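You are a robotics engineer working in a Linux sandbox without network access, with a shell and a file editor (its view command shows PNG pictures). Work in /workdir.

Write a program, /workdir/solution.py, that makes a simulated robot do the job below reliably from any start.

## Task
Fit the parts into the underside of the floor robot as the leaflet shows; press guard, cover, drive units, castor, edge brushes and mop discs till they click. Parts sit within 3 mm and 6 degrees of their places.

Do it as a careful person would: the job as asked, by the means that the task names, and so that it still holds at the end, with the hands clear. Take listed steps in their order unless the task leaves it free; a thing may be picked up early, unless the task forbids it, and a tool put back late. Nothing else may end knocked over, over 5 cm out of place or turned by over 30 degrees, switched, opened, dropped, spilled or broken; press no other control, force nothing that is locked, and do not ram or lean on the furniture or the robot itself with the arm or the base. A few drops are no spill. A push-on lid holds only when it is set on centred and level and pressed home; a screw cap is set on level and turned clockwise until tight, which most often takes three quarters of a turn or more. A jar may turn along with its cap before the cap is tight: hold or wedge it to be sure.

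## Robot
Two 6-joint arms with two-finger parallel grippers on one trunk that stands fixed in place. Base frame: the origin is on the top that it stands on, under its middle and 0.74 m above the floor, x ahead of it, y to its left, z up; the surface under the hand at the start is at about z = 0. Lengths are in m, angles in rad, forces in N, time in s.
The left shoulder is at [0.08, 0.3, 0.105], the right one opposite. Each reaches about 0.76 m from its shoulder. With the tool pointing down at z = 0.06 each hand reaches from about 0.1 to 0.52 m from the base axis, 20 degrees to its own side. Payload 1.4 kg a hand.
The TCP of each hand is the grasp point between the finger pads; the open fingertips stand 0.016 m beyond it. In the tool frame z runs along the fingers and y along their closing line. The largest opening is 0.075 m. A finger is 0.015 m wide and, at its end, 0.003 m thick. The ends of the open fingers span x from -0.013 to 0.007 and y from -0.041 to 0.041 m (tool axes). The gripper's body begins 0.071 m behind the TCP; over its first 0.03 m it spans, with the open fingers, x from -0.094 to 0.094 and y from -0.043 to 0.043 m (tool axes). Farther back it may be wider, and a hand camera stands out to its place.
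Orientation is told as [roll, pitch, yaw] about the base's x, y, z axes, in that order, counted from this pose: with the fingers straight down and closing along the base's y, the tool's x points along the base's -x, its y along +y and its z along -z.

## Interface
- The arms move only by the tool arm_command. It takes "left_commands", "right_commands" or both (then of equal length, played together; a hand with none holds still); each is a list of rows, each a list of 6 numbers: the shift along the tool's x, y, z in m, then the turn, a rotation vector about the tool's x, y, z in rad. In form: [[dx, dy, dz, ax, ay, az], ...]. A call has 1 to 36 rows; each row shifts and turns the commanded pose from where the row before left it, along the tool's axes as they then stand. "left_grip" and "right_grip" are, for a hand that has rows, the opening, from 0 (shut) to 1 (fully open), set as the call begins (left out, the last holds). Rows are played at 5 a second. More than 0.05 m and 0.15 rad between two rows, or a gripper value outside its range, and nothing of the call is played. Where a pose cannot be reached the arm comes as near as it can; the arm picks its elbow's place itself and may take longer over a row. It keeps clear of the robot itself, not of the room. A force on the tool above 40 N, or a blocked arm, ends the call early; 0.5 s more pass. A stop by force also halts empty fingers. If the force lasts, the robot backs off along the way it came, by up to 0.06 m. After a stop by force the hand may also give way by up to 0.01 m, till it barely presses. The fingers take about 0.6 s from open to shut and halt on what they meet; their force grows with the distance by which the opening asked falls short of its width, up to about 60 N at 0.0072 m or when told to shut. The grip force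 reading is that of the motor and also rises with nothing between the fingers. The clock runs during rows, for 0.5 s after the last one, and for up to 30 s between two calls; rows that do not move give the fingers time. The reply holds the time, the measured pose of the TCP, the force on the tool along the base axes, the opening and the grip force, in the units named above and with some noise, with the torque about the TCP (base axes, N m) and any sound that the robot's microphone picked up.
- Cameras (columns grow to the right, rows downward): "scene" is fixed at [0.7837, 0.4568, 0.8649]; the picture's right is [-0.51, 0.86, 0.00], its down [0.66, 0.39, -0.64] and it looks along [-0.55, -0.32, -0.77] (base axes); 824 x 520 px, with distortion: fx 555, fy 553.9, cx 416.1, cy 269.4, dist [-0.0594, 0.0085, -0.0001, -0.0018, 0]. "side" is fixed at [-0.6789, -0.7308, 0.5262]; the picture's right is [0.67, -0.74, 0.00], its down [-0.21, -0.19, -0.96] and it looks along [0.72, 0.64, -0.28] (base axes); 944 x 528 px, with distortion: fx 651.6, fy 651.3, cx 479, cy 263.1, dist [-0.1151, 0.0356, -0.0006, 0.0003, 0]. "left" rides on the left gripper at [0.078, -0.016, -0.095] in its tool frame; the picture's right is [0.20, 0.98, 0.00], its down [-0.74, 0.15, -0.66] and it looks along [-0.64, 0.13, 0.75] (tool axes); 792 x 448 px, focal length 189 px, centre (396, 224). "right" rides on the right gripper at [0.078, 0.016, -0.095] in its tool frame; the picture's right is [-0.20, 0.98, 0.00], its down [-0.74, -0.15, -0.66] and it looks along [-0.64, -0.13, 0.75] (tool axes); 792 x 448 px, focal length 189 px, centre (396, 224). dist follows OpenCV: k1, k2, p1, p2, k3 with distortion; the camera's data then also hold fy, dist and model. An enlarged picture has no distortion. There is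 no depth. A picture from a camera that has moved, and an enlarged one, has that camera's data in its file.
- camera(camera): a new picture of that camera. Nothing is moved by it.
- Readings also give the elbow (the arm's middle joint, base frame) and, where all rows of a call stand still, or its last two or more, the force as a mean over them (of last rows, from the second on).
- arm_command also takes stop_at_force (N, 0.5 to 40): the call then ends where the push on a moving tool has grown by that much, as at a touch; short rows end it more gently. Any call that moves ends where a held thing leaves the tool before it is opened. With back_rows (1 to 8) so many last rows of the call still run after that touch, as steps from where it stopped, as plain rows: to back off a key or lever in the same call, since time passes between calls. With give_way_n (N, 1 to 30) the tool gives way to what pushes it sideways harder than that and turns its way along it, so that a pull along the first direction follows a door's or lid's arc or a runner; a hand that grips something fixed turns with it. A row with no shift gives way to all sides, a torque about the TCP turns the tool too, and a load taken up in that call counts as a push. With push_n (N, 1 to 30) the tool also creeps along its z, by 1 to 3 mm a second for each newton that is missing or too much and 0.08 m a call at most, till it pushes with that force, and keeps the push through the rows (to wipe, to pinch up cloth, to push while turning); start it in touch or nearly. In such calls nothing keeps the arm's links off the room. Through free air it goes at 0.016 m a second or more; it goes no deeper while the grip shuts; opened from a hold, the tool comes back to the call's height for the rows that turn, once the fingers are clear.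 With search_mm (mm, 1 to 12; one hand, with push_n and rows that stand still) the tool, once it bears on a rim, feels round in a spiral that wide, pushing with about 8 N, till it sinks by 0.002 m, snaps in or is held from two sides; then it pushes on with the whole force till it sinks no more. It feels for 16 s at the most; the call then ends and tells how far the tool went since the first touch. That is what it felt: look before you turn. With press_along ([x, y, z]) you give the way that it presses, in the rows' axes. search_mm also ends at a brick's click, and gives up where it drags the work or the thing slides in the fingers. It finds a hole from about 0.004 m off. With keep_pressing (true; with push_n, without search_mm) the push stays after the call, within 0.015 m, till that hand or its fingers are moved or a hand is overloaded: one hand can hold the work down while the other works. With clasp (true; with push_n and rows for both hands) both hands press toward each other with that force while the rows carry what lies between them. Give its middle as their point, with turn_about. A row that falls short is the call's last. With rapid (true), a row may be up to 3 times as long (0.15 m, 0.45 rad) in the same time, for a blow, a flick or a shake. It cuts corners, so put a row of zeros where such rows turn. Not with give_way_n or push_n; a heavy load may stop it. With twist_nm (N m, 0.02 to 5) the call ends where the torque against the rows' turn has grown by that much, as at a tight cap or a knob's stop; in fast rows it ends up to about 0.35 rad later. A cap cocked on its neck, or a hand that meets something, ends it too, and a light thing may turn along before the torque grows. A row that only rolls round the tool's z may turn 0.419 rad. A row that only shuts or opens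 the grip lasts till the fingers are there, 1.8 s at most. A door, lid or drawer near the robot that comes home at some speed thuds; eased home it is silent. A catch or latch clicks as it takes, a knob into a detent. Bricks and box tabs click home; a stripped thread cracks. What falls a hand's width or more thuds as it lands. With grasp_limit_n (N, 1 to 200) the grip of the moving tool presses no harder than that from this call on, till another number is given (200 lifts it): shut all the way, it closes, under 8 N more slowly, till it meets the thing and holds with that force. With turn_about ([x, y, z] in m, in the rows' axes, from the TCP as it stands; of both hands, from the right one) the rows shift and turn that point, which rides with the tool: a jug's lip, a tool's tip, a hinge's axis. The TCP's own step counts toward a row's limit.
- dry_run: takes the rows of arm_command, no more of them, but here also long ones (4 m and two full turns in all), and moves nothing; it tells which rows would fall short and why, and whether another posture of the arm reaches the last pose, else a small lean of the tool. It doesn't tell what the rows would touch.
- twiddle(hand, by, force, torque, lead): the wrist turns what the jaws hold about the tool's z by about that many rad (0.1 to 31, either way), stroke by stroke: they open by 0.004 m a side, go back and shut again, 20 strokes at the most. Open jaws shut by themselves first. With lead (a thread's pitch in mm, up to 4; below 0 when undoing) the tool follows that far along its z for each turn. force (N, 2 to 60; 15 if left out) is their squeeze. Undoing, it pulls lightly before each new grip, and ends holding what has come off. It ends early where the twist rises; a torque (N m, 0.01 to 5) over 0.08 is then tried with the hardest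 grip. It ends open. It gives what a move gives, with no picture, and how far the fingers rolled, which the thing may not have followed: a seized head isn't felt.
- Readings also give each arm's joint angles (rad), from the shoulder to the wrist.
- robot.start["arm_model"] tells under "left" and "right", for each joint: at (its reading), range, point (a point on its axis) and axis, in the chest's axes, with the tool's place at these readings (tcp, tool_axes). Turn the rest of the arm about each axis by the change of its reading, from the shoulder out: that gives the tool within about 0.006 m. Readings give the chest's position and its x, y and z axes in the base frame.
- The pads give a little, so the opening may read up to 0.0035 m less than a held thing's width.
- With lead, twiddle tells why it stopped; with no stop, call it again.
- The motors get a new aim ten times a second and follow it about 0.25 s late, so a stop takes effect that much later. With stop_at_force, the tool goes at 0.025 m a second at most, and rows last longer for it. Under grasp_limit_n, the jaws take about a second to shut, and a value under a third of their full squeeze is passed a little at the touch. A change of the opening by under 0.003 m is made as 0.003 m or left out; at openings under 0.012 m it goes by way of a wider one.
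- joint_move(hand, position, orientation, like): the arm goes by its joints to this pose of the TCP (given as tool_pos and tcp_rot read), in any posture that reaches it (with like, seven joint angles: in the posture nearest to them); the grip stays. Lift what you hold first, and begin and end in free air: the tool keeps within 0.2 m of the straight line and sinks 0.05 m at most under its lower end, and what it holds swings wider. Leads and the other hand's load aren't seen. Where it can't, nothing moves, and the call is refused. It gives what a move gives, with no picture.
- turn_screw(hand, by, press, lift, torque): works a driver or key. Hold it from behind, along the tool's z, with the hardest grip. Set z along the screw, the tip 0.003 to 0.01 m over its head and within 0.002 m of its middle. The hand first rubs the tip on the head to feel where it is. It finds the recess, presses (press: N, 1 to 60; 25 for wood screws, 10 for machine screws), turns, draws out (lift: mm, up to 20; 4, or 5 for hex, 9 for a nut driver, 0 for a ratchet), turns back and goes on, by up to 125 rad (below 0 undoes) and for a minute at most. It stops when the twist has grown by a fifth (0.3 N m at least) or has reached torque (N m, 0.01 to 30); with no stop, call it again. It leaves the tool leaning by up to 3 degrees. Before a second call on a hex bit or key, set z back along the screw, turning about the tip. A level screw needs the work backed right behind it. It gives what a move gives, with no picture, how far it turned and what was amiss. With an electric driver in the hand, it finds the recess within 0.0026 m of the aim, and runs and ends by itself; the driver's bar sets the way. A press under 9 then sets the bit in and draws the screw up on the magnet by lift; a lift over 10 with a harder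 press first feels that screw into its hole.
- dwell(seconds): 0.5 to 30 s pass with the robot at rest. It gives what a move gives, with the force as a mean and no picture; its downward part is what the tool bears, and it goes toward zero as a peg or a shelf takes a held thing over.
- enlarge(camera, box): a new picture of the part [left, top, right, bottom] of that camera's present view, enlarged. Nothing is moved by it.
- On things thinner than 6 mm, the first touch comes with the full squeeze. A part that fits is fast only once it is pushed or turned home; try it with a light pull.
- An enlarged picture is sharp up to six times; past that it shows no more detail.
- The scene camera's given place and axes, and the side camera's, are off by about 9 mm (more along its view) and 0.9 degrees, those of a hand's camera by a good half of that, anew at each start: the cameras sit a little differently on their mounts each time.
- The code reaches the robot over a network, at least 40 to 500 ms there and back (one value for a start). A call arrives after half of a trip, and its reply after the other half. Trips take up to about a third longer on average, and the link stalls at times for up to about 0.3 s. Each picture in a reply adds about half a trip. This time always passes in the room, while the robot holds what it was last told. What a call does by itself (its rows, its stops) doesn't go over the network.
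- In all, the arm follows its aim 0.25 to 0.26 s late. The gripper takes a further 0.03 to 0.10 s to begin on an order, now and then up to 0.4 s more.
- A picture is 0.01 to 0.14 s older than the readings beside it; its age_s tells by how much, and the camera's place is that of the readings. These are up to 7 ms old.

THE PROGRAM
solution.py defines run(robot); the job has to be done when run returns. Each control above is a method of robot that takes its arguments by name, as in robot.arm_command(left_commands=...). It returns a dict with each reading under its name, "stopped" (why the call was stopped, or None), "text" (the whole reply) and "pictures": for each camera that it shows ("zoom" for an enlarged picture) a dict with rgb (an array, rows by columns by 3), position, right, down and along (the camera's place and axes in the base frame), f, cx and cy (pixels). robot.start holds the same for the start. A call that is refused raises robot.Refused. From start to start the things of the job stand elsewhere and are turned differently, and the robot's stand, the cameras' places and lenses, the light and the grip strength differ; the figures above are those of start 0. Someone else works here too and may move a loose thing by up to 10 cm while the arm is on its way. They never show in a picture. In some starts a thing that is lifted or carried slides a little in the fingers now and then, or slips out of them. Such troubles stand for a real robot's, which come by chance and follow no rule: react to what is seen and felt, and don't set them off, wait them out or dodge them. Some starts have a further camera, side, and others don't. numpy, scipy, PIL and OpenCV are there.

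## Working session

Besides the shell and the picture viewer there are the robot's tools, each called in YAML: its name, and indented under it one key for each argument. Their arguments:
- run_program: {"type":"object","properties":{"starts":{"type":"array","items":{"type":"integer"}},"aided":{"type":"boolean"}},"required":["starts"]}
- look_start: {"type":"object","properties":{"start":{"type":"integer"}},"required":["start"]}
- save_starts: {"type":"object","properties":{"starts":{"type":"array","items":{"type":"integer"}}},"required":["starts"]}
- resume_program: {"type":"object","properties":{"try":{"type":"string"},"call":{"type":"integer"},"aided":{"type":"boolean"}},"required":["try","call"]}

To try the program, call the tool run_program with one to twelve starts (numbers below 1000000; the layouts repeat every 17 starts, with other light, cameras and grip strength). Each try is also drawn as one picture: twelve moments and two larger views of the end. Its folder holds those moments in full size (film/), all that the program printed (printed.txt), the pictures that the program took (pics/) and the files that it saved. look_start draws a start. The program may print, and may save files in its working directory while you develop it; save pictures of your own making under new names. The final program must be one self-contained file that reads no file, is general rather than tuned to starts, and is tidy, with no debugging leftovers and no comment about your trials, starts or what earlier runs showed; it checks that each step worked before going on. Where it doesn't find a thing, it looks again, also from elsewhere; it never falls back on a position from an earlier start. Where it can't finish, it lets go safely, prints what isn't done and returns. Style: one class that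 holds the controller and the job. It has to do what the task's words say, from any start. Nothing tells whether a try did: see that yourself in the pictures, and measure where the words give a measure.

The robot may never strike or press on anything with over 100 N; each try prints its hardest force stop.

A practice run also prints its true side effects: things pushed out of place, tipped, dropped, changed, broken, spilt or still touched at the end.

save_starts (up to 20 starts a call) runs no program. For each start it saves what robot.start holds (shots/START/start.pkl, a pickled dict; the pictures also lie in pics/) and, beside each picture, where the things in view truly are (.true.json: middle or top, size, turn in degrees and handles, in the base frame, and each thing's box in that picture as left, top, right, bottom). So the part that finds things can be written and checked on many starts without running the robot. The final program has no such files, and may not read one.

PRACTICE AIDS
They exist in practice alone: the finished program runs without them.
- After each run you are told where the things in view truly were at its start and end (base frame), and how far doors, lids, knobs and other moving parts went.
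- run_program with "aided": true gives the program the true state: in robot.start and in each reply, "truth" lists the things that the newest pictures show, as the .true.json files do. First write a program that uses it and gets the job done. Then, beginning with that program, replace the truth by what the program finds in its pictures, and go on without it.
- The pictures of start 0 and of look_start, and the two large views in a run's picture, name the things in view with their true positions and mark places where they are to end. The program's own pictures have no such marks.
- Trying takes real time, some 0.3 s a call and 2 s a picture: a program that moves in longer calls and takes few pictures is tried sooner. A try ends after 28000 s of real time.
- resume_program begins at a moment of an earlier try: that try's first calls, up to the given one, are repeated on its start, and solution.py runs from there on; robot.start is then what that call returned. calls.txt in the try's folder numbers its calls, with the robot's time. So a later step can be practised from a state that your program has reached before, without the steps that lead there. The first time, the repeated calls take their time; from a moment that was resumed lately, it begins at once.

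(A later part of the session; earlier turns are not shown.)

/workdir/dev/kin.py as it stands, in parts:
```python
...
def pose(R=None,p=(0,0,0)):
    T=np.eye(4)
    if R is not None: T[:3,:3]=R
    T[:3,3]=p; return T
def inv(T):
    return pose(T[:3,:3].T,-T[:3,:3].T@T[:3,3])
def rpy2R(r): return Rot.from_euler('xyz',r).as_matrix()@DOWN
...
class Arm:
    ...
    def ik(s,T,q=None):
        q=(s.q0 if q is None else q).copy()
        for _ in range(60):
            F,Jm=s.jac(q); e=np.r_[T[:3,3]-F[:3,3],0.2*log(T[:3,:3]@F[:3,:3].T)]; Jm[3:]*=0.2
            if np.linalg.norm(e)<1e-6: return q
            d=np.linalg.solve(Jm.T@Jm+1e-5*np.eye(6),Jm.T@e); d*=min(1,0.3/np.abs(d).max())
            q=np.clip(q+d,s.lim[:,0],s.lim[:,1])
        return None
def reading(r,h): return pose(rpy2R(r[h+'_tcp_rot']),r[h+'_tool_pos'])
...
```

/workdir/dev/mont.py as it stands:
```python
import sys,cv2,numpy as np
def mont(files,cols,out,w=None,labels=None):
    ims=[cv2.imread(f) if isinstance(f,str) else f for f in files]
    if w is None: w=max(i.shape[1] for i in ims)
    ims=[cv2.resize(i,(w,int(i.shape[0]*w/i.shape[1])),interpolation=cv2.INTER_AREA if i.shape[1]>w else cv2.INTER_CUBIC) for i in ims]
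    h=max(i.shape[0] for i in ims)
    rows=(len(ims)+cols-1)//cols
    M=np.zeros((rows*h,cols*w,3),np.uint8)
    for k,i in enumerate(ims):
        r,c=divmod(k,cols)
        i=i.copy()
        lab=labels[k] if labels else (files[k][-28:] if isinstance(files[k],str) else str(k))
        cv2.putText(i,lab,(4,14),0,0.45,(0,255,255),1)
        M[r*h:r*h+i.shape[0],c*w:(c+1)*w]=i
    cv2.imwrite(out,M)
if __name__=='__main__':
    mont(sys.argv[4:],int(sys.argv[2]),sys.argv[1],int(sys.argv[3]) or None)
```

run_program:
  starts: [0]

```text
start 0: the program ran to its end; ended at 29 s after 30 calls; force stops 0; side effects: none; picture: runs/004_start0/film.png
truly, at the start (base frame, m): floor robot middle [0.343, 0.17, 0.049], turned -90.0 degrees; brush roller middle [0.455, 0.416, 0.028], turned 101.0 degrees; battery pack middle [0.292, 0.421, 0.028], turned 178.0 degrees; dust box middle [0.33, -0.04, 0.029], turned -90.0 degrees; filter cassette middle [0.485, -0.18, 0.022], turned -17.0 degrees; roller guard middle [0.375, 0.44, 0.019], turned -90.0 degrees; battery cover middle [0.195, 0.39, 0.018], turned 149.0 degrees; drive unit middle [0.435, -0.02, 0.039], turned -90.0 degrees; edge brush middle [0.287, 0.5, 0.023], turned -90.0 degrees; mop disc middle [0.144, -0.072, 0.011], turned -118.0 degrees; drive unit middle [0.427, -0.09, 0.026], turned 44.0 degrees; edge brush middle [0.207, 0.534, 0.023], turned -81.0 degrees; mop disc middle [0.256, -0.038, 0.023], turned -6.0 degrees; ball castor middle [0.382, -0.191, 0.026], turned -141.0 degrees; floor robot board middle [0.335, 0.17, 0.006], turned -90.0 degrees; floor robot leaflet middle [0.612, 0.173, 0.133], turned -91.0 degrees
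truly, at the end (base frame, m): floor robot middle [0.343, 0.17, 0.049], turned -90.0 degrees; brush roller middle [0.455, 0.416, 0.028], turned 101.0 degrees; battery pack middle [0.292, 0.421, 0.028], turned 178.0 degrees; dust box middle [0.33, -0.04, 0.029], turned -90.0 degrees; filter cassette middle [0.485, -0.18, 0.022], turned -17.0 degrees; roller guard middle [0.375, 0.44, 0.019], turned -90.0 degrees; battery cover middle [0.195, 0.39, 0.018], turned 149.0 degrees; drive unit middle [0.435, -0.02, 0.039], turned -90.0 degrees; edge brush middle [0.287, 0.5, 0.023], turned -90.0 degrees; mop disc middle [0.144, -0.072, 0.011], turned -118.0 degrees; drive unit middle [0.427, -0.09, 0.026], turned 44.0 degrees; edge brush middle [0.207, 0.534, 0.023], turned -81.0 degrees; mop disc middle [0.256, -0.038, 0.023], turned -6.0 degrees; ball castor middle [0.382, -0.191, 0.026], turned -141.0 degrees; floor robot board middle [0.335, 0.17, 0.006], turned -90.0 degrees; floor robot leaflet middle [0.612, 0.173, 0.133], turned -91.0 degrees
 [  5. -15.  22.  -8. -11.   9.] fk [-0.1 -0.4  0.3] F [-2.4, -0.4, -1.2] None [] 4.0
[-0.03, 0, 0] t 15.6 err mm [ 3.3 -4.1  0.3] dq mrad [  7.  20. -24.  13. -11.  12.] fk [-0.2 -0.1  0.1] F [2.1, -0.4, 1.0] None [] 4.2
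[0.002, 0, 0] t 16.6 err mm [ 0.3 -4.2 -0.4] dq mrad [  7.  13. -12.  11.  -9.  12.] fk [0.2 0.3 0.1] F [1.9, -0.1, 0.8] None [] 4.5
[0.002, 0, 0] t 17.5 err mm [-1.7 -4.2 -0.4] dq mrad [ 7.  5. -2. 10. -9. 12.] fk [0.2 0.3 0.1] F [-0.1, -1.0, -0.4] None [] 4.7
[0.002, 0, 0] t 18.4 err mm [-3.5 -4.1 -0.3] dq mrad [ 7. -3.  7. 10. -9. 12.] fk [-0.3  0.2  0.1] F [-1.0, -1.2, -0.9] None [] 5.1
[0.002, 0, 0] t 19.3 err mm [-5.4 -4.1 -0.2] dq mrad [  6. -11.  14.   8.  -9.  11.] fk [0.  0.2 0.4] F [-1.5, -0.2, -0.3] None [] 5.3
[0.002, 0, 0] t 20.3 err mm [-7.2 -4.  -0.2] dq mrad [  6. -17.  24.   6.  -9.  11.] fk [-0.1  0.1 -0.1] F [-2.1, -0.1, -1.7] None [] 5.5
[0.002, 0, 0] t 21.2 err mm [-6.7 -4.  -0.1] dq mrad [  6. -17.  22.   5.  -9.  11.] fk [0.4 0.2 0.2] F [-1.5, -0.3, -0.7] None [] 5.8
[0, 0, -0.03] t 22.1 err mm [-6.4 -3.8  5.5] dq mrad [  6. -11.  -6.  33.  -9.  11.] fk [-0.  -0.   0.2] F [0.0, -0.2, 0.4] None [] 6.0
[0, 0, 0.03] t 23.1 err mm [ 3.8 -3.3 -1.4] dq mrad [  6. -13.  17. -33.  -9.  11.] fk [ 0.3 -0.2 -0.1] F [-2.3, -0.2, -0.3] None [] 6.2
[0, 0, -0.002] t 24.0 err mm [-1.  -3.5  1.6] dq mrad [  6. -12.   8.  -4.  -9.  11.] fk [-0.  -0.2 -0.2] F [-1.9, 0.6, -0.3] None [] 6.6
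[0, 0, -0.002] t 25.0 err mm [-0.9 -3.5  3.5] dq mrad [  6. -11.  -1.   4.  -9.  11.] fk [-0.1 -0.2 -0.1] F [-0.4, 0.8, -0.5] None [] 6.9
[0, 0, -0.002] t 25.9 err mm [-0.8 -3.4  5.4] dq mrad [  6. -10. -10.  12.  -9.  11.] fk [-0.2 -0.3 -0. ] F [0.3, 1.0, 0.7] None [] 7.1
[0, 0, -0.002] t 26.8 err mm [ 0.4 -3.3  6.5] dq mrad [  6. -10. -17.  11.  -9.  11.] fk [ 0.3 -0.3  0.1] F [0.5, -1.0, 0.9] None [] 7.3
[0, 0, -0.002] t 27.8 err mm [ 1.1 -2.9  6.9] dq mrad [  4.  -9. -18.  12.  -9.   9.] fk [-0.2 -0.  -0.1] F [0.6, -0.5, 0.5] None [] 7.5
[0, 0, -0.002] t 28.8 err mm [ 0.6 -3.1  6.4] dq mrad [  4.  -9. -17.  11.  -9.   9.] fk [ 0.3  0.2 -0.1] F [0.1, -0.8, 1.0] None [] 7.7
{'stopped': None, 'text': 'left hand would fall short: row 1 (row 1: joint 4 at its end (1 is at the shoulder); short by 0.216 m and 0.0 rad; no clear posture reaches the last pose from here)', 'left hand would fall short': 'row 1 (row 1: joint 4 at its end (1 is at the shoulder); short by 0.216 m and 0.0 rad; no clear posture reaches the last pose from here)', 'pictures': {}}
```

```bash
cd /workdir; cat $(ls -d runs/* | tail -1)/printed.txt | cut -c1-330
```

```text
jm t 1.1 err mm [ 6.9 -4.8  5.6] dq mrad [  7.   0. -27.  -5. -14.  12.] fk [ 0.  -0.  -0.2] F [0.6, -0.9, 2.6] None [] 0.3
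t: 1.1
left_tool_pos: [0.3369, 0.2952, 0.1556]
left_tcp_rot: [-0.014, -0.031, 0.006]
left_wrist_force: [0.6, -0.9, 2.6]
left_torque: [-0.04, -0.06, 0.02]
left_opening: 0.075
left_grasp_force: 0.0
left_joint angles: [0.007, 0.164, 0.0, 1.522, 1.424, 1.557, 0.012]
left_elbow: [0.1231, 0.3, 0.3651]
right_tool_pos: [0.3982, -0.2938, 0.1215]
right_tcp_rot: [0.014, 0.018, -0.005]
right_wrist_force: [-0.7, 0.1, 0.7]
right_torque: [0.03, -0.01, 0.0]
right_opening: 0.075
right_grasp_force: 0.1
right_joint angles: [0.009, 0.45, 0.0, 1.288, 1.421, 1.557, 0.014]
right_elbow: [0.1948, -0.299, 0.343]
chest position: [0.0001, 0.0001, 0.1049]
chest axes: [[1.0, 0.0, 0.0], [0.0, 1.0, 0.0], [0.0, 0.0, 1.0]]
dwell t 2.8 err mm [ 5.3 -4.9  3.8] dq mrad [  7.   0. -20.  -3. -14.  12.] fk [-0.3  0.1  0.2] F [0.5, -0.5, 0.2] None [] 0.7
[0, 0, 0] t 3.8 err mm [ 5.2 -4.8  3.7] dq mrad [  7.   0. -18.  -3. -14.  12.] fk [-0.6 -0.  -0.1] F [1.4, 0.5, 1.2] None [] 0.9
t: 3.8
left_tool_pos: [0.3352, 0.2952, 0.1537]
left_tcp_rot: [-0.014, -0.023, 0.005]
left_wrist_force: [1.4, 0.5, 1.2]
left_mean force: [0.8, -0.4, 0.89]
left_torque: [-0.02, -0.01, 0.05]
left_opening: 0.075
left_grasp_force: 0.0
left_joint angles: [0.007, 0.164, 0.0, 1.531, 1.426, 1.557, 0.012]
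left_elbow: [0.1231, 0.3, 0.3651]
right_tool_pos: [0.3982, -0.2939, 0.1215]
right_tcp_rot: [0.014, 0.018, -0.005]
right_wrist_force: [-0.4, 0.9, 0.6]
right_mean force: [-0.29, 0.14, -0.12]
right_torque: [0.0, -0.02, 0.01]
right_opening: 0.075
right_grasp_force: 0.1
right_joint angles: [0.009, 0.45, 0.0, 1.288, 1.421, 1.557, 0.014]
right_elbow: [0.1948, -0.299, 0.343]
left joints allow a turn about the tool's z of: [2.094, -2.094]
chest position: [0.0001, 0.0001, 0.1049]
chest axes: [[1.0, 0.0, 0.0], [0.0, 1.0, 0.0], [0.0, 0.0, 1.0]]
[0, 0.03, 0] t 4.9 err mm [ 3.9 -2.5  3.8] dq mrad [  1.  -5. -13.  -4.  -9.  22.] fk [-0.2  0.   0.2] F [0.8, 0.3, 0.0] None [] 1.2
[0, 0, 0] t 5.9 err mm [ 3.7 -2.   3.5] dq mrad [  1.  -5. -11.  -4.  -9.   9.] fk [-0.4  0.   0. ] F [0.3, 0.1, 0.5] None [] 1.4
[0, -0.03, 0] t 7.0 err mm [1.9 2.4 0.5] dq mrad [-10.   0.  -4.  -5. -11. -24.] fk [ 0.2 -0.5  0. ] F [0.8, 0.8, 0.2] None [] 1.9
[0, 0, 0] t 8.0 err mm [1.8 1.9 0.5] dq mrad [-10.   0.  -4.  -5. -11. -14.] fk [ 0.3 -0.4  0. ] F [1.2, 0.3, 0.6] None [] 2.2
[0, 0.002, 0] t 8.9 err mm [1.8 0.1 0.5] dq mrad [ -3.   0.  -4.  -3. -11.  -8.] fk [-0.2 -0.6  0.1] F [0.7, -0.1, 0.1] None [] 2.4
[0, 0.002, 0] t 9.8 err mm [ 1.7 -1.1  0.5] dq mrad [ -1.   0.  -4.  -3. -11.  -3.] fk [-0.1 -0.2  0.1] F [-0.8, 1.0, 0.1] None [] 2.6
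[0, 0.002, 0] t 10.8 err mm [ 1.7 -3.   0.5] dq mrad [  3.   0.  -4.  -3. -11.   3.] fk [-0.1  0.2  0.1] F [-0.2, 1.3, -0.2] None [] 2.9
[0, 0.002, 0] t 11.7 err mm [ 1.7 -4.3  0.5] dq mrad [  9.  -0.  -4.  -3. -11.  10.] fk [-0.1 -0.2  0.1] F [-0.4, -0.2, 0.0] None [] 3.1
[0, 0.002, 0] t 12.6 err mm [ 1.9 -4.4  0.5] dq mrad [  8.  -0.  -3.  -3. -11.  13.] fk [-0.4 -0.1  0.1] F [-0.4, -1.2, 0.1] None [] 3.5
[0, 0.002, 0] t 13.6 err mm [ 1.8 -4.4  0.6] dq mrad [  8.  -1.  -3.  -3. -11.  14.] fk [-0.3 -0.2  0. ] F [-0.4, -1.1, -0.5] None [] 3.7
[0.03, 0, 0] t 14.5 err mm [-3.1 -3.4 -0.9] dq mrad [  5. -15.  22.  -8. -11.   9.] fk [-0.1 -0.4  0.3] F [-2.4, -0.4, -1.2] None [] 4.0
[-0.03, 0, 0] t 15.6 err mm [ 3.3 -4.1  0.3] dq mrad [  7.  20. -24.  13. -11.  12.] fk [-0.2 -0.1  0.1] F [2.1, -0.4, 1.0] None [] 4.2
[0.002, 0, 0] t 16.6 err mm [ 0.3 -4.2 -0.4] dq mrad [  7.  13. -12.  11.  -9.  12.] fk [0.2 0.3 0.1] F [1.9, -0.1, 0.8] None [] 4.5
[0.002, 0, 0] t 17.5 err mm [-1.7 -4.2 -0.4] dq mrad [ 7.  5. -2. 10. -9. 12.] fk [0.2 0.3 0.1] F [-0.1, -1.0, -0.4] None [] 4.7
[0.002, 0, 0] t 18.4 err mm [-3.5 -4.1 -0.3] dq mrad [ 7. -3.  7. 10. -9. 12.] fk [-0.3  0.2  0.1] F [-1.0, -1.2, -0.9] None [] 5.1
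[0.002, 0, 0] t 19.3 err mm [-5.4 -4.1 -0.2] dq mrad [  6. -11.  14.   8.  -9.  11.] fk [0.  0.2 0.4] F [-1.5, -0.2, -0.3] None [] 5.3
[0.002, 0, 0] t 20.3 err mm [-7.2 -4.  -0.2] dq mrad [  6. -17.  24.   6.  -9.  11.] fk [-0.1  0.1 -0.1] F [-2.1, -0.1, -1.7] None [] 5.5
[0.002, 0, 0] t 21.2 err mm [-6.7 -4.  -0.1] dq mrad [  6. -17.  22.   5.  -9.  11.] fk [0.4 0.2 0.2] F [-1.5, -0.3, -0.7] None [] 5.8
[0, 0, -0.03] t 22.1 err mm [-6.4 -3.8  5.5] dq mrad [  6. -11.  -6.  33.  -9.  11.] fk [-0.  -0.   0.2] F [0.0, -0.2, 0.4] None [] 6.0
[0, 0, 0.03] t 23.1 err mm [ 3.8 -3.3 -1.4] dq mrad [  6. -13.  17. -33.  -9.  11.] fk [ 0.3 -0.2 -0.1] F [-2.3, -0.2, -0.3] None [] 6.2
[0, 0, -0.002] t 24.0 err mm [-1.  -3.5  1.6] dq mrad [  6. -12.   8.  -4.  -9.  11.] fk [-0.  -0.2 -0.2] F [-1.9, 0.6, -0.3] None [] 6.6
[0, 0, -0.002] t 25.0 err mm [-0.9 -3.5  3.5] dq mrad [  6. -11.  -1.   4.  -9.  11.] fk [-0.1 -0.2 -0.1] F [-0.4, 0.8, -0.5] None [] 6.9
[0, 0, -0.002] t 25.9 err mm [-0.8 -3.4  5.4] dq mrad [  6. -10. -10.  12.  -9.  11.] fk [-0.2 -0.3 -0. ] F [0.3, 1.0, 0.7] None [] 7.1
[0, 0, -0.002] t 26.8 err mm [ 0.4 -3.3  6.5] dq mrad [  6. -10. -17.  11.  -9.  11.] fk [ 0.3 -0.3  0.1] F [0.5, -1.0, 0.9] None [] 7.3
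[0, 0, -0.002] t 27.8 err mm [ 1.1 -2.9  6.9] dq mrad [  4.  -9. -18.  12.  -9.   9.] fk [-0.2 -0.  -0.1] F [0.6, -0.5, 0.5] None [] 7.5
[0, 0, -0.002] t 28.8 err mm [ 0.6 -3.1  6.4] dq mrad [  4.  -9. -17.  11.  -9.   9.] fk [ 0.3  0.2 -0.1] F [0.1, -0.8, 1.0] None [] 7.7
{'stopped': None, 'text': 'left hand would fall short: row 1 (row 1: joint 4 at its end (1 is at the shoulder); short by 0.216 m and 0.0 rad; no clear posture reaches the last pose from here)', 'left hand would fall short': 'row 1 (row 1: joint 4 at its end (1 is at the shoulder); short by 0.216 m and 0.0 rad; no clear posture r
```

```bash
cd /workdir; cat > solution.py <<'E'
import sys,time,pickle
sys.path.insert(0,'/workdir/dev')
from kin import *
import cv2
np.set_printoptions(precision=4,suppress=True,linewidth=200)
def proj(p,X):
    d=np.asarray(X)-p['position']; return np.array([p['cx']+p['f']*d@p['right']/(d@p['along']),p['cy']+p['f']*d@p['down']/(d@p['along'])])
def run(robot):
    rng=np.random.default_rng(1)
    data=[]
    sc=robot.start['pictures']
    cen=np.array([0.343,0.17,0.07]) if sc['scene']['position'][0]>0.5 else np.array([0.342,-0.017,0.07])
    for h in (['left'] if cen[1]>0.1 else ['left','right']):
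        A=Arm(robot.start,h); T0=reading(robot.start,h); p=sc[h]
        Tc=inv(T0)@pose(np.c_[p['right'],p['down'],p['along']],p['position'])
        r=robot.joint_move(hand=h,position=[0.3,0.3 if h=='left' else -0.3,0.17],orientation=[0,-0.1,0])
        n=0
        while n<(40 if cen[1]>0.1 else 20):
            pos=np.array([rng.uniform(0.15,0.42),cen[1]+rng.uniform(-0.2,0.2),rng.uniform(0.135,0.22)])
            rpy=[rng.normal()*0.35,-abs(rng.normal())*0.3,rng.uniform(-2.2,2.2)]
            T=pose(rpy2R(rpy),pos); C=T@Tc
            d=cen-C[:3,3]
            if d@C[:3,2]/np.linalg.norm(d)<0.85 or T[2,2]>-0.75: continue
            if (T@[-0.094,0,-0.07,1])[2]<0.13 or C[2,3]<0.15 or (T@[-0.094,0,-0.07,1])[0]>0.48: continue
            q=A.ik(T)
            if q is None or (np.minimum(q-A.lim[:,0],A.lim[:,1]-q)<0.06).any(): continue
            try: r=robot.joint_move(hand=h,position=pos.tolist(),orientation=rpy)
            except robot.Refused as e: print(e); continue
            r=robot.dwell(seconds=0.8)
            pic=robot.camera(camera=h)['pictures'][h]
            u=proj(pic,cen); u=np.clip(u,[220,125],[792-220,448-125])
            z=robot.enlarge(camera=h,box=[int(u[0]-220),int(u[1]-124),int(u[0]+220),int(u[1]+124)])['pictures']['zoom']
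            data.append(dict(h=h,r={k:v for k,v in r.items() if k!='text'},cmd=T,pic=pic,zoom=z)); n+=1
            if n<=4:
                u=proj(sc['scene'],pos+[0,0,0.08])
                robot.enlarge(camera='scene',box=[int(u[0]-110),int(u[1]-80),int(u[0]+110),int(u[1]+80)])
        r=robot.joint_move(hand=h,position=[0.25,0.45 if h=='left' else -0.45,0.17],orientation=[0,-0.1,0])
    pickle.dump(dict(start=robot.start,data=data),open('data.pkl','wb'))
E
```

```text
(no output)
```

run_program:
  starts: [0,2]

```text
start 0: the program ran to its end; ended at 154 s after 166 calls; force stops 0; side effects: none; picture: runs/005_start0/film.png
truly, at the start (base frame, m): floor robot middle [0.343, 0.17, 0.049], turned -90.0 degrees; brush roller middle [0.455, 0.416, 0.028], turned 101.0 degrees; battery pack middle [0.292, 0.421, 0.028], turned 178.0 degrees; dust box middle [0.33, -0.04, 0.029], turned -90.0 degrees; filter cassette middle [0.485, -0.18, 0.022], turned -17.0 degrees; roller guard middle [0.375, 0.44, 0.019], turned -90.0 degrees; battery cover middle [0.195, 0.39, 0.018], turned 149.0 degrees; drive unit middle [0.435, -0.02, 0.039], turned -90.0 degrees; edge brush middle [0.287, 0.5, 0.023], turned -90.0 degrees; mop disc middle [0.144, -0.072, 0.011], turned -118.0 degrees; drive unit middle [0.427, -0.09, 0.026], turned 44.0 degrees; edge brush middle [0.207, 0.534, 0.023], turned -81.0 degrees; mop disc middle [0.256, -0.038, 0.023], turned -6.0 degrees; ball castor middle [0.382, -0.191, 0.026], turned -141.0 degrees; floor robot board middle [0.335, 0.17, 0.006], turned -90.0 degrees; floor robot leaflet middle [0.612, 0.173, 0.133], turned -91.0 degrees
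truly, at the end (base frame, m): floor robot middle [0.343, 0.17, 0.049], turned -90.0 degrees; brush roller middle [0.455, 0.416, 0.028], turned 101.0 degrees; battery pack middle [0.292, 0.421, 0.028], turned 178.0 degrees; dust box middle [0.33, -0.04, 0.029], turned -90.0 degrees; filter cassette middle [0.485, -0.18, 0.022], turned -17.0 degrees; roller guard middle [0.375, 0.44, 0.019], turned -90.0 degrees; battery cover middle [0.195, 0.39, 0.018], turned 149.0 degrees; drive unit middle [0.435, -0.02, 0.039], turned -90.0 degrees; edge brush middle [0.287, 0.5, 0.023], turned -90.0 degrees; mop disc middle [0.144, -0.072, 0.011], turned -118.0 degrees; drive unit middle [0.427, -0.09, 0.026], turned 44.0 degrees; edge brush middle [0.207, 0.534, 0.023], turned -81.0 degrees; mop disc middle [0.256, -0.038, 0.023], turned -6.0 degrees; ball castor middle [0.382, -0.191, 0.026], turned -141.0 degrees; floor robot board middle [0.335, 0.17, 0.006], turned -90.0 degrees; teal card box right front ear middle [-0.027, 0.363, -0.103], turned to -0.0 degrees (shut 90.0, open 0.0)
truly, parts that move: teal card box right side turns from 90 (shut) to 0 (open) degrees: 0 at the start, 0 to 0 on the way, 0 at the end; teal card box right lid wing turns from 90 (shut) to 0 (open) degrees: 0 at the start, 0 to 0 on the way, 0 at the end; teal card box right front ear turns from 90 (shut) to 0 (open) degrees: -0 at the start, -0 to -0 on the way, -0 at the end

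start 2: the program ran to its end; ended at 120 s after 172 calls; force stops 0; side effects: none; picture: runs/005_start2/film.png
truly, at the start (base frame, m): floor robot middle [0.342, -0.017, 0.049], turned 95.0 degrees; brush roller middle [0.45, 0.24, 0.028], turned -90.0 degrees; battery pack middle [0.3, 0.185, 0.028], turned -90.0 degrees; dust box middle [0.33, -0.24, 0.029], turned -90.0 degrees; filter cassette middle [0.428, -0.411, 0.022], turned -55.0 degrees; roller guard middle [0.375, 0.24, 0.019], turned -90.0 degrees; battery cover middle [0.03, 0.135, 0.006], turned -140.0 degrees; drive unit middle [0.435, -0.22, 0.039], turned -90.0 degrees; edge brush middle [0.287, 0.27, 0.023], turned -4.0 degrees; mop disc middle [0.182, -0.225, 0.023], turned -99.0 degrees; drive unit middle [0.414, -0.292, 0.026], turned 30.0 degrees; edge brush middle [0.195, 0.346, 0.023], turned 104.0 degrees; mop disc middle [0.213, -0.342, 0.023], turned -123.0 degrees; ball castor middle [0.326, -0.503, 0.014], turned 74.0 degrees; floor robot board middle [0.335, -0.03, 0.006], turned -90.0 degrees; floor robot leaflet middle [0.605, -0.03, 0.133], turned -90.0 degrees
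truly, at the end (base frame, m): floor robot middle [0.342, -0.017, 0.049], turned 95.0 degrees; brush roller middle [0.45, 0.24, 0.028], turned -90.0 degrees; battery pack middle [0.3, 0.185, 0.028], turned -90.0 degrees; dust box middle [0.33, -0.24, 0.029], turned -90.0 degrees; filter cassette middle [0.428, -0.411, 0.022], turned -55.0 degrees; roller guard middle [0.375, 0.24, 0.019], turned -90.0 degrees; battery cover middle [0.03, 0.135, 0.006], turned -140.0 degrees; drive unit middle [0.435, -0.22, 0.039], turned -90.0 degrees; edge brush middle [0.287, 0.27, 0.023], turned -4.0 degrees; mop disc middle [0.182, -0.225, 0.023], turned -99.0 degrees; drive unit middle [0.414, -0.292, 0.026], turned 30.0 degrees; edge brush middle [0.195, 0.346, 0.023], turned 104.0 degrees; mop disc middle [0.213, -0.342, 0.023], turned -123.0 degrees; ball castor middle [0.326, -0.503, 0.014], turned 74.0 degrees; grey goods tray middle [0.082, -0.33, -0.099], turned -90.0 degrees
truly, parts that move: teal card box right lid wing turns from 90 (shut) to 0 (open) degrees: 0 at the start, 0 to 0 on the way, 0 at the end; teal card box right front ear turns from 90 (shut) to 0 (open) degrees: -0 at the start, -0 to -0 on the way, -0 at the end; teal card box right back ear turns from 90 (shut) to 0 (open) degrees: 0 at the start, 0 to 0 on the way, 0 at the end
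```

```bash
cd /workdir; ls -la --time-style=full-iso runs/005_start0/{solution.py,data.pkl} runs/005_start2/{solution.py,data.pkl}; ls runs/005_start0/pics | grep png | head -24 | tr '\n' ' '; python3 - <<'E'
import pickle,sys
sys.path.insert(0,'dev')
from mont import mont
import glob,json
D=pickle.load(open('runs/005_start0/data.pkl','rb'))['data']
print({k:v for k,v in D[0]['zoom'].items() if k!='rgb'},D[0]['zoom']['rgb'].shape)
mont([D[i][k]['rgb'][:,:,::-1] for i in (0,1,2) for k in ('pic','zoom')],2,'tmp/m1.png')
fs=[f[:-5]+'.png' for f in sorted(glob.glob('runs/005_start0/pics/*zoom.json')) if json.load(open(f))['position'][2]>0.6]
mont(fs,2,'tmp/m2.png')
E
```

```text
-rw-r--r-- 1 agent agent 90149124 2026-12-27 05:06:32.126226512 +0000 runs/005_start0/data.pkl
-rw-r--r-- 1 agent agent     2293 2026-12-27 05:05:00.855577577 +0000 runs/005_start0/solution.py
-rw-r--r-- 1 agent agent 90149124 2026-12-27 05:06:28.110226692 +0000 runs/005_start2/data.pkl
-rw-r--r-- 1 agent agent     2293 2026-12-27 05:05:01.257977026 +0000 runs/005_start2/solution.py
000_left.png 000_right.png 000_scene.png 000_side.png 004_left.png 005_zoom.png 006_zoom.png 010_left.png 011_zoom.png 012_zoom.png 016_left.png 017_zoom.png 018_zoom.png 021_left.png 022_zoom.png 023_zoom.png 027_left.png 028_zoom.png 032_left.png 033_zoom.png 036_left.png 037_zoom.png 041_left.png 042_zoom.png {'position': array([0.1536, 0.2825, 0.2501]), 'right': array([0.1925, 0.9647, 0.1798]), 'down': array([ 0.6664, -0.263 ,  0.6977]), 'along': array([ 0.7204, -0.0145, -0.6934]), 'f': 340.3, 'cx': 532.8, 'cy': 186.2, 'age_s': 0.026} (448, 792, 3)
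```

View /workdir/tmp/m1.png

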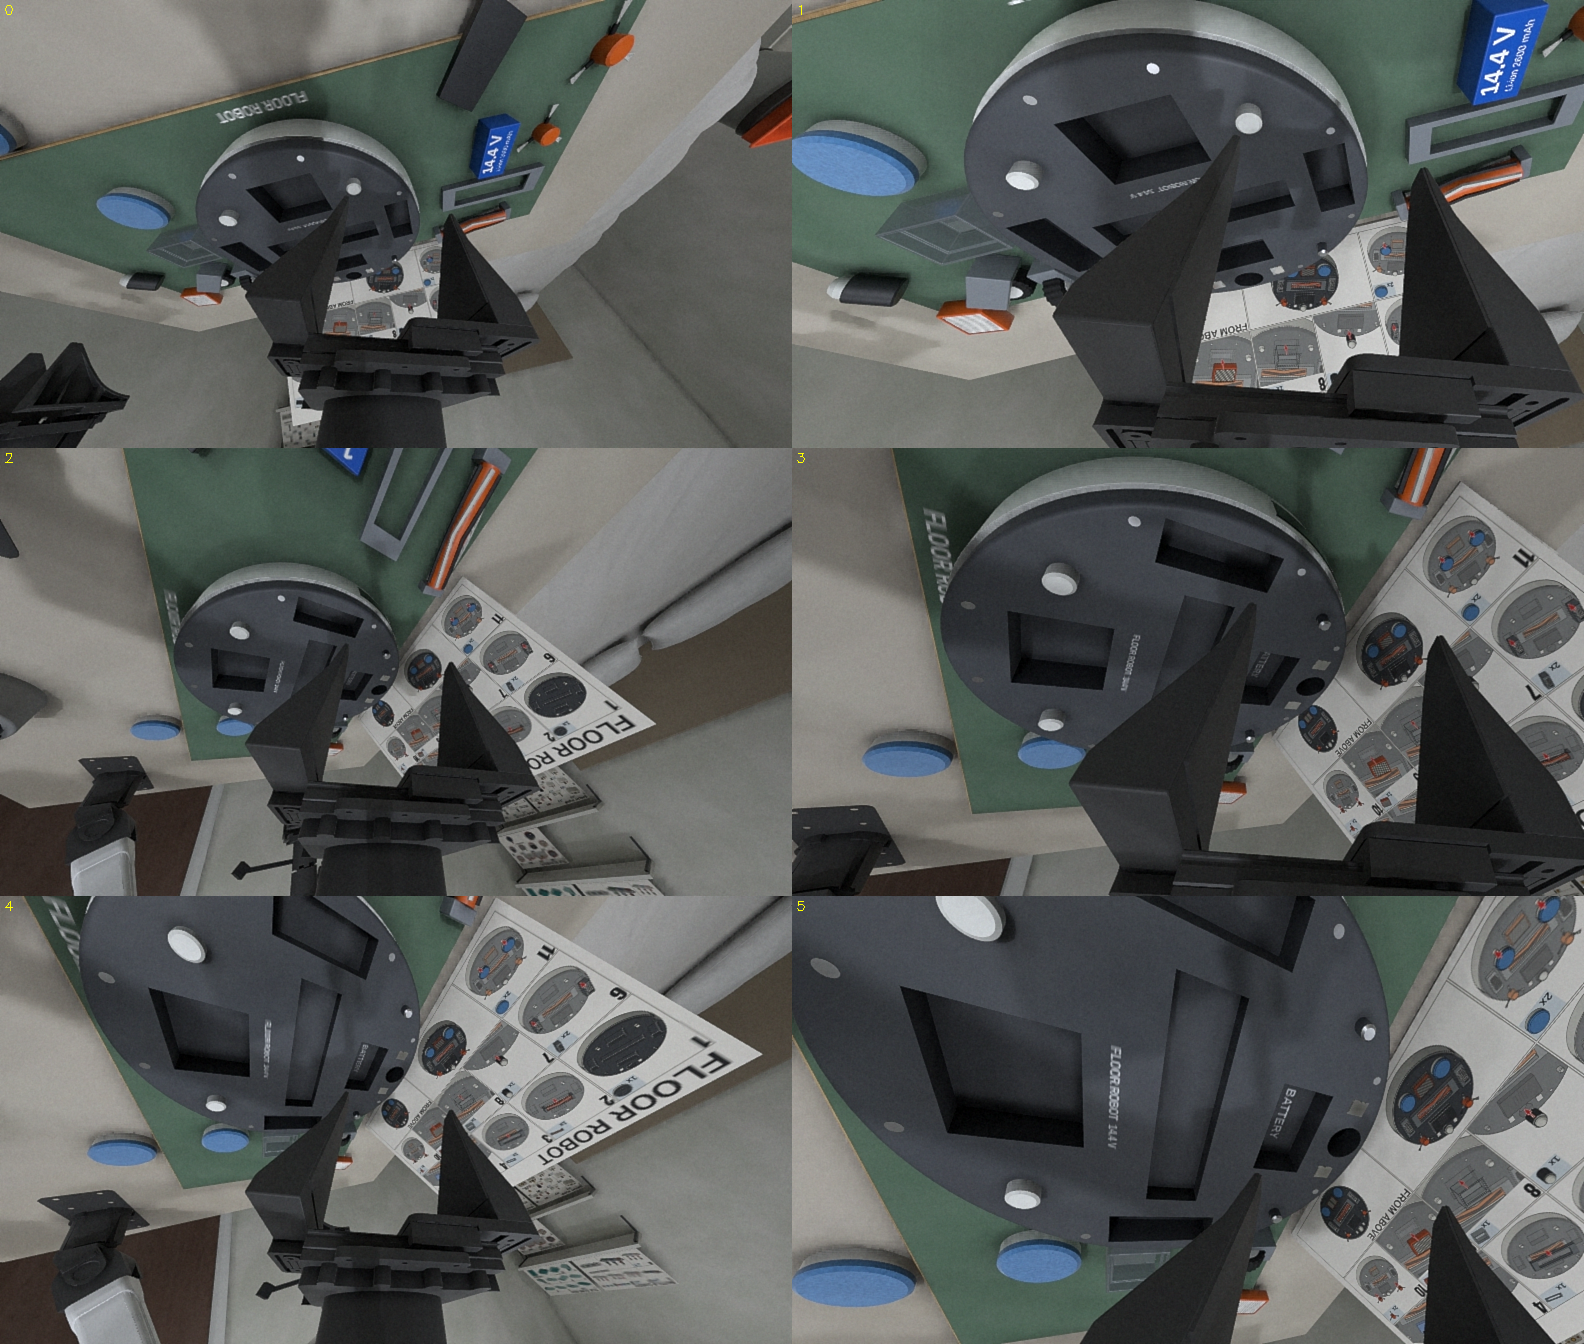

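View /workdir/tmp/m2.png

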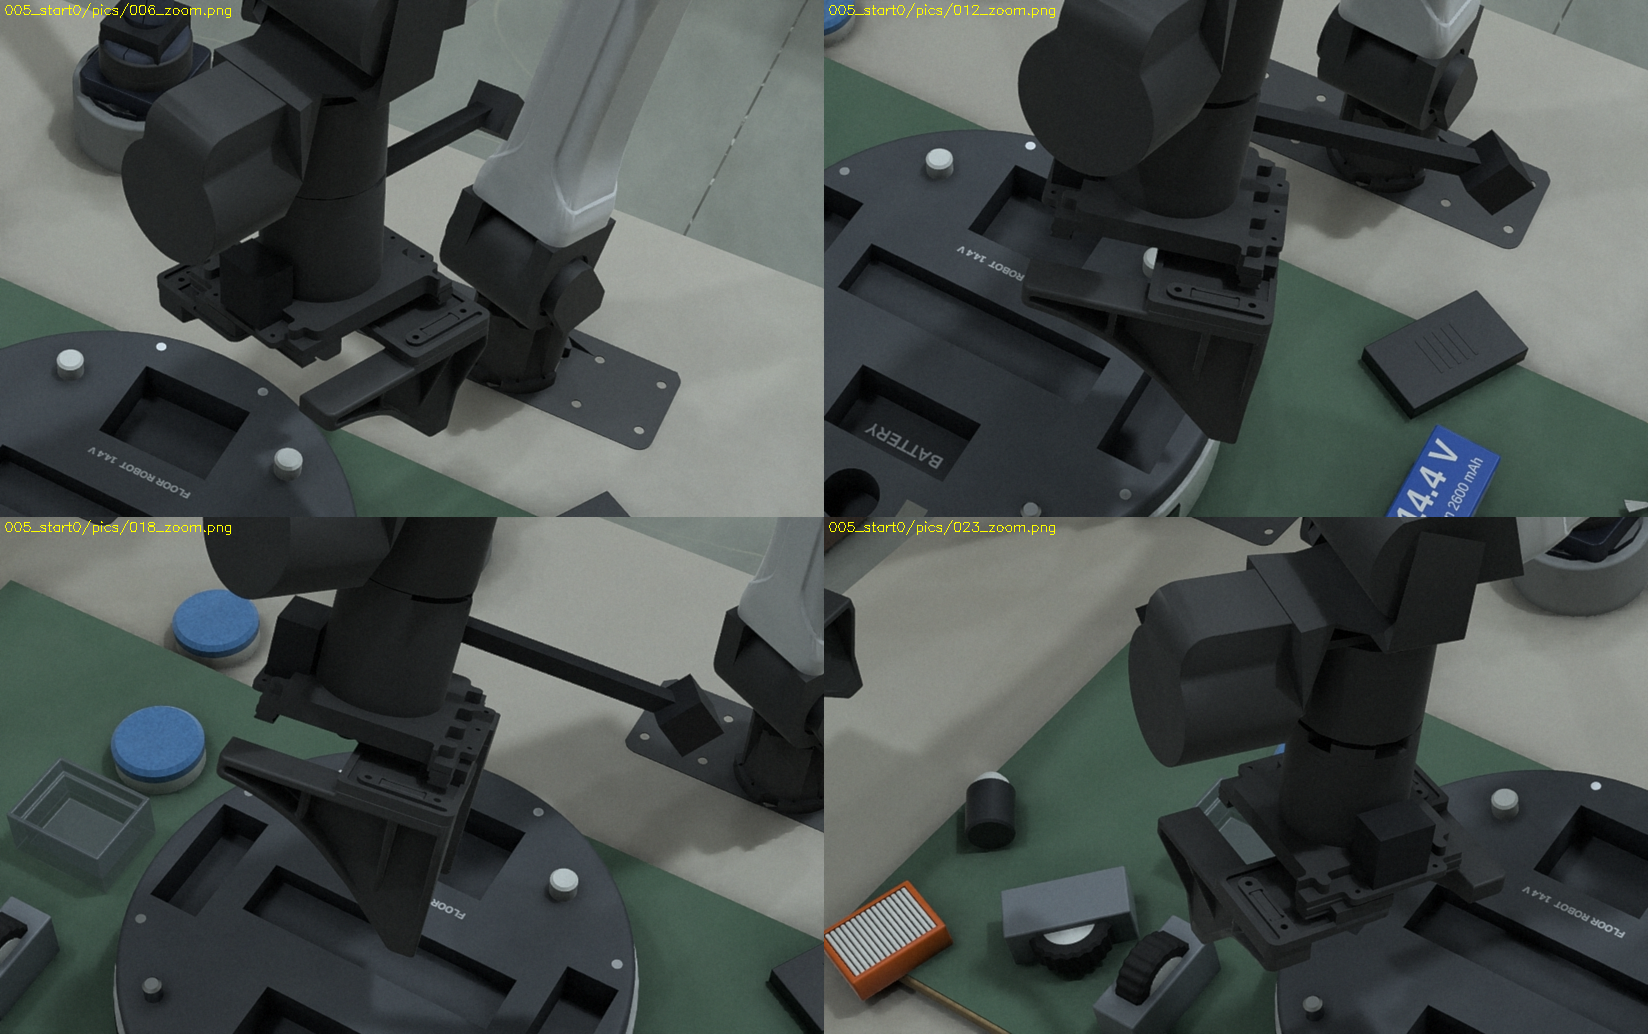

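```bash
cd /workdir; python3 - <<'E'
import json,numpy as np
np.set_printoptions(precision=1,suppress=True)
p=json.load(open('runs/002_start16/pics/006_zoom.json'))
def bp(u,z):
    d=np.array(p['along'])+(u[0]-p['cx'])/p['f']*np.array(p['right'])+(u[1]-p['cy'])/p['f']*np.array(p['down'])
    return np.array(p['position'])+d*(z-p['position'][2])/d[2]
dots=[(327,55),(491,55),(628,146),(629,297),(543,370),(326,390),(180,287),(180,158)]
Z=0.073
D=np.array([bp(u,Z) for u in dots])[:,:2]
A=np.c_[2*D,np.ones(8)]; c=np.linalg.lstsq(A,(D**2).sum(1),rcond=None)[0][:2]
print(c*1e3)
def loc(u,z=Z):
    X=bp(u,z)[:2]-c; return np.array([-X[1],X[0]])*1e3
for u in dots: l=loc(u); print('dot',l,np.hypot(*l).round(1),np.degrees(np.arctan2(l[1],l[0])).round(1))
for n,us in dict(castor=[(253,104),(226,104),(280,104)],batt=[(338,97),(387,130),(293,201),(244,165)],roller=[(483,125),(529,154),(333,308),(287,273)],dr=[(519,65),(617,127),(582,155),(484,91)],dl=[(237,278),(336,350),(296,383),(195,310)],dust=[(527,229),(604,281),(518,354),(440,299)],pads=[(301,78),(217,138),(303,67),(318,78),(300,90),(285,79)]).items():
    print(n,[loc(u) for u in us])
for z in (0.081,0.083,0.085): print(z,[loc(u,z) for u in [(403,43),(180,204),(614,206),(433,355)]])
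E
```

```text
[ 375.9 -226.2]
dot [ 54.1 116.6] 128.5 65.1
dot [117.8  50.3] 128.1 23.1
dot [116.4 -52.4] 127.6 -24.2
dot [  34.5 -124. ] 128.7 -74.4
dot [ -31.4 -124.8] 128.7 -104.1
dot [-114.7  -56.5] 127.9 -153.8
dot [-119.2   45.9] 127.7 158.9
dot [-57.3 115.3] 128.7 116.4
castor [array([ -1.6, 117.6]), array([-11.9, 128.3]), array([  8.6, 106.9])]
batt [array([34.6, 87.9]), array([34.9, 50.2]), array([-37.3,  48.3]), array([-37. ,  86.6])]
roller [array([73.9, 15.2]), array([ 74.9, -17.9]), array([-75. , -20.7]), array([-74.7,  13.5])]
dr [array([122.6,  33.4]), array([123.3, -38.5]), array([ 94., -39.]), array([93.8, 33.1])]
dl [array([-94.8,  29.4]), array([-93.4, -41.7]), array([-121.8,  -42.6]), array([-124.3,   28.8])]
dust [array([ 33.4, -54.5]), array([  33.9, -107.6]), array([ -32.4, -108.9]), array([-33.1, -55.5])]
pads [array([ 31. , 113.6]), array([-33.2, 112.2]), array([ 37.9, 119.2]), array([ 37.5, 106.8]), array([ 24., 107.]), array([ 24.3, 119.4])]
0.081 [array([84.4, 86.6]), array([-84.7,  83.5]), array([ 71.3, -81.1]), array([-67. , -83.5])]
0.083 [array([82.9, 85. ]), array([-85.8,  81.9]), array([ 69.8, -82.2]), array([-68.2, -84.7])]
0.085 [array([81.3, 83.4]), array([-87. ,  80.3]), array([ 68.3, -83.4]), array([-69.3, -85.8])]
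```

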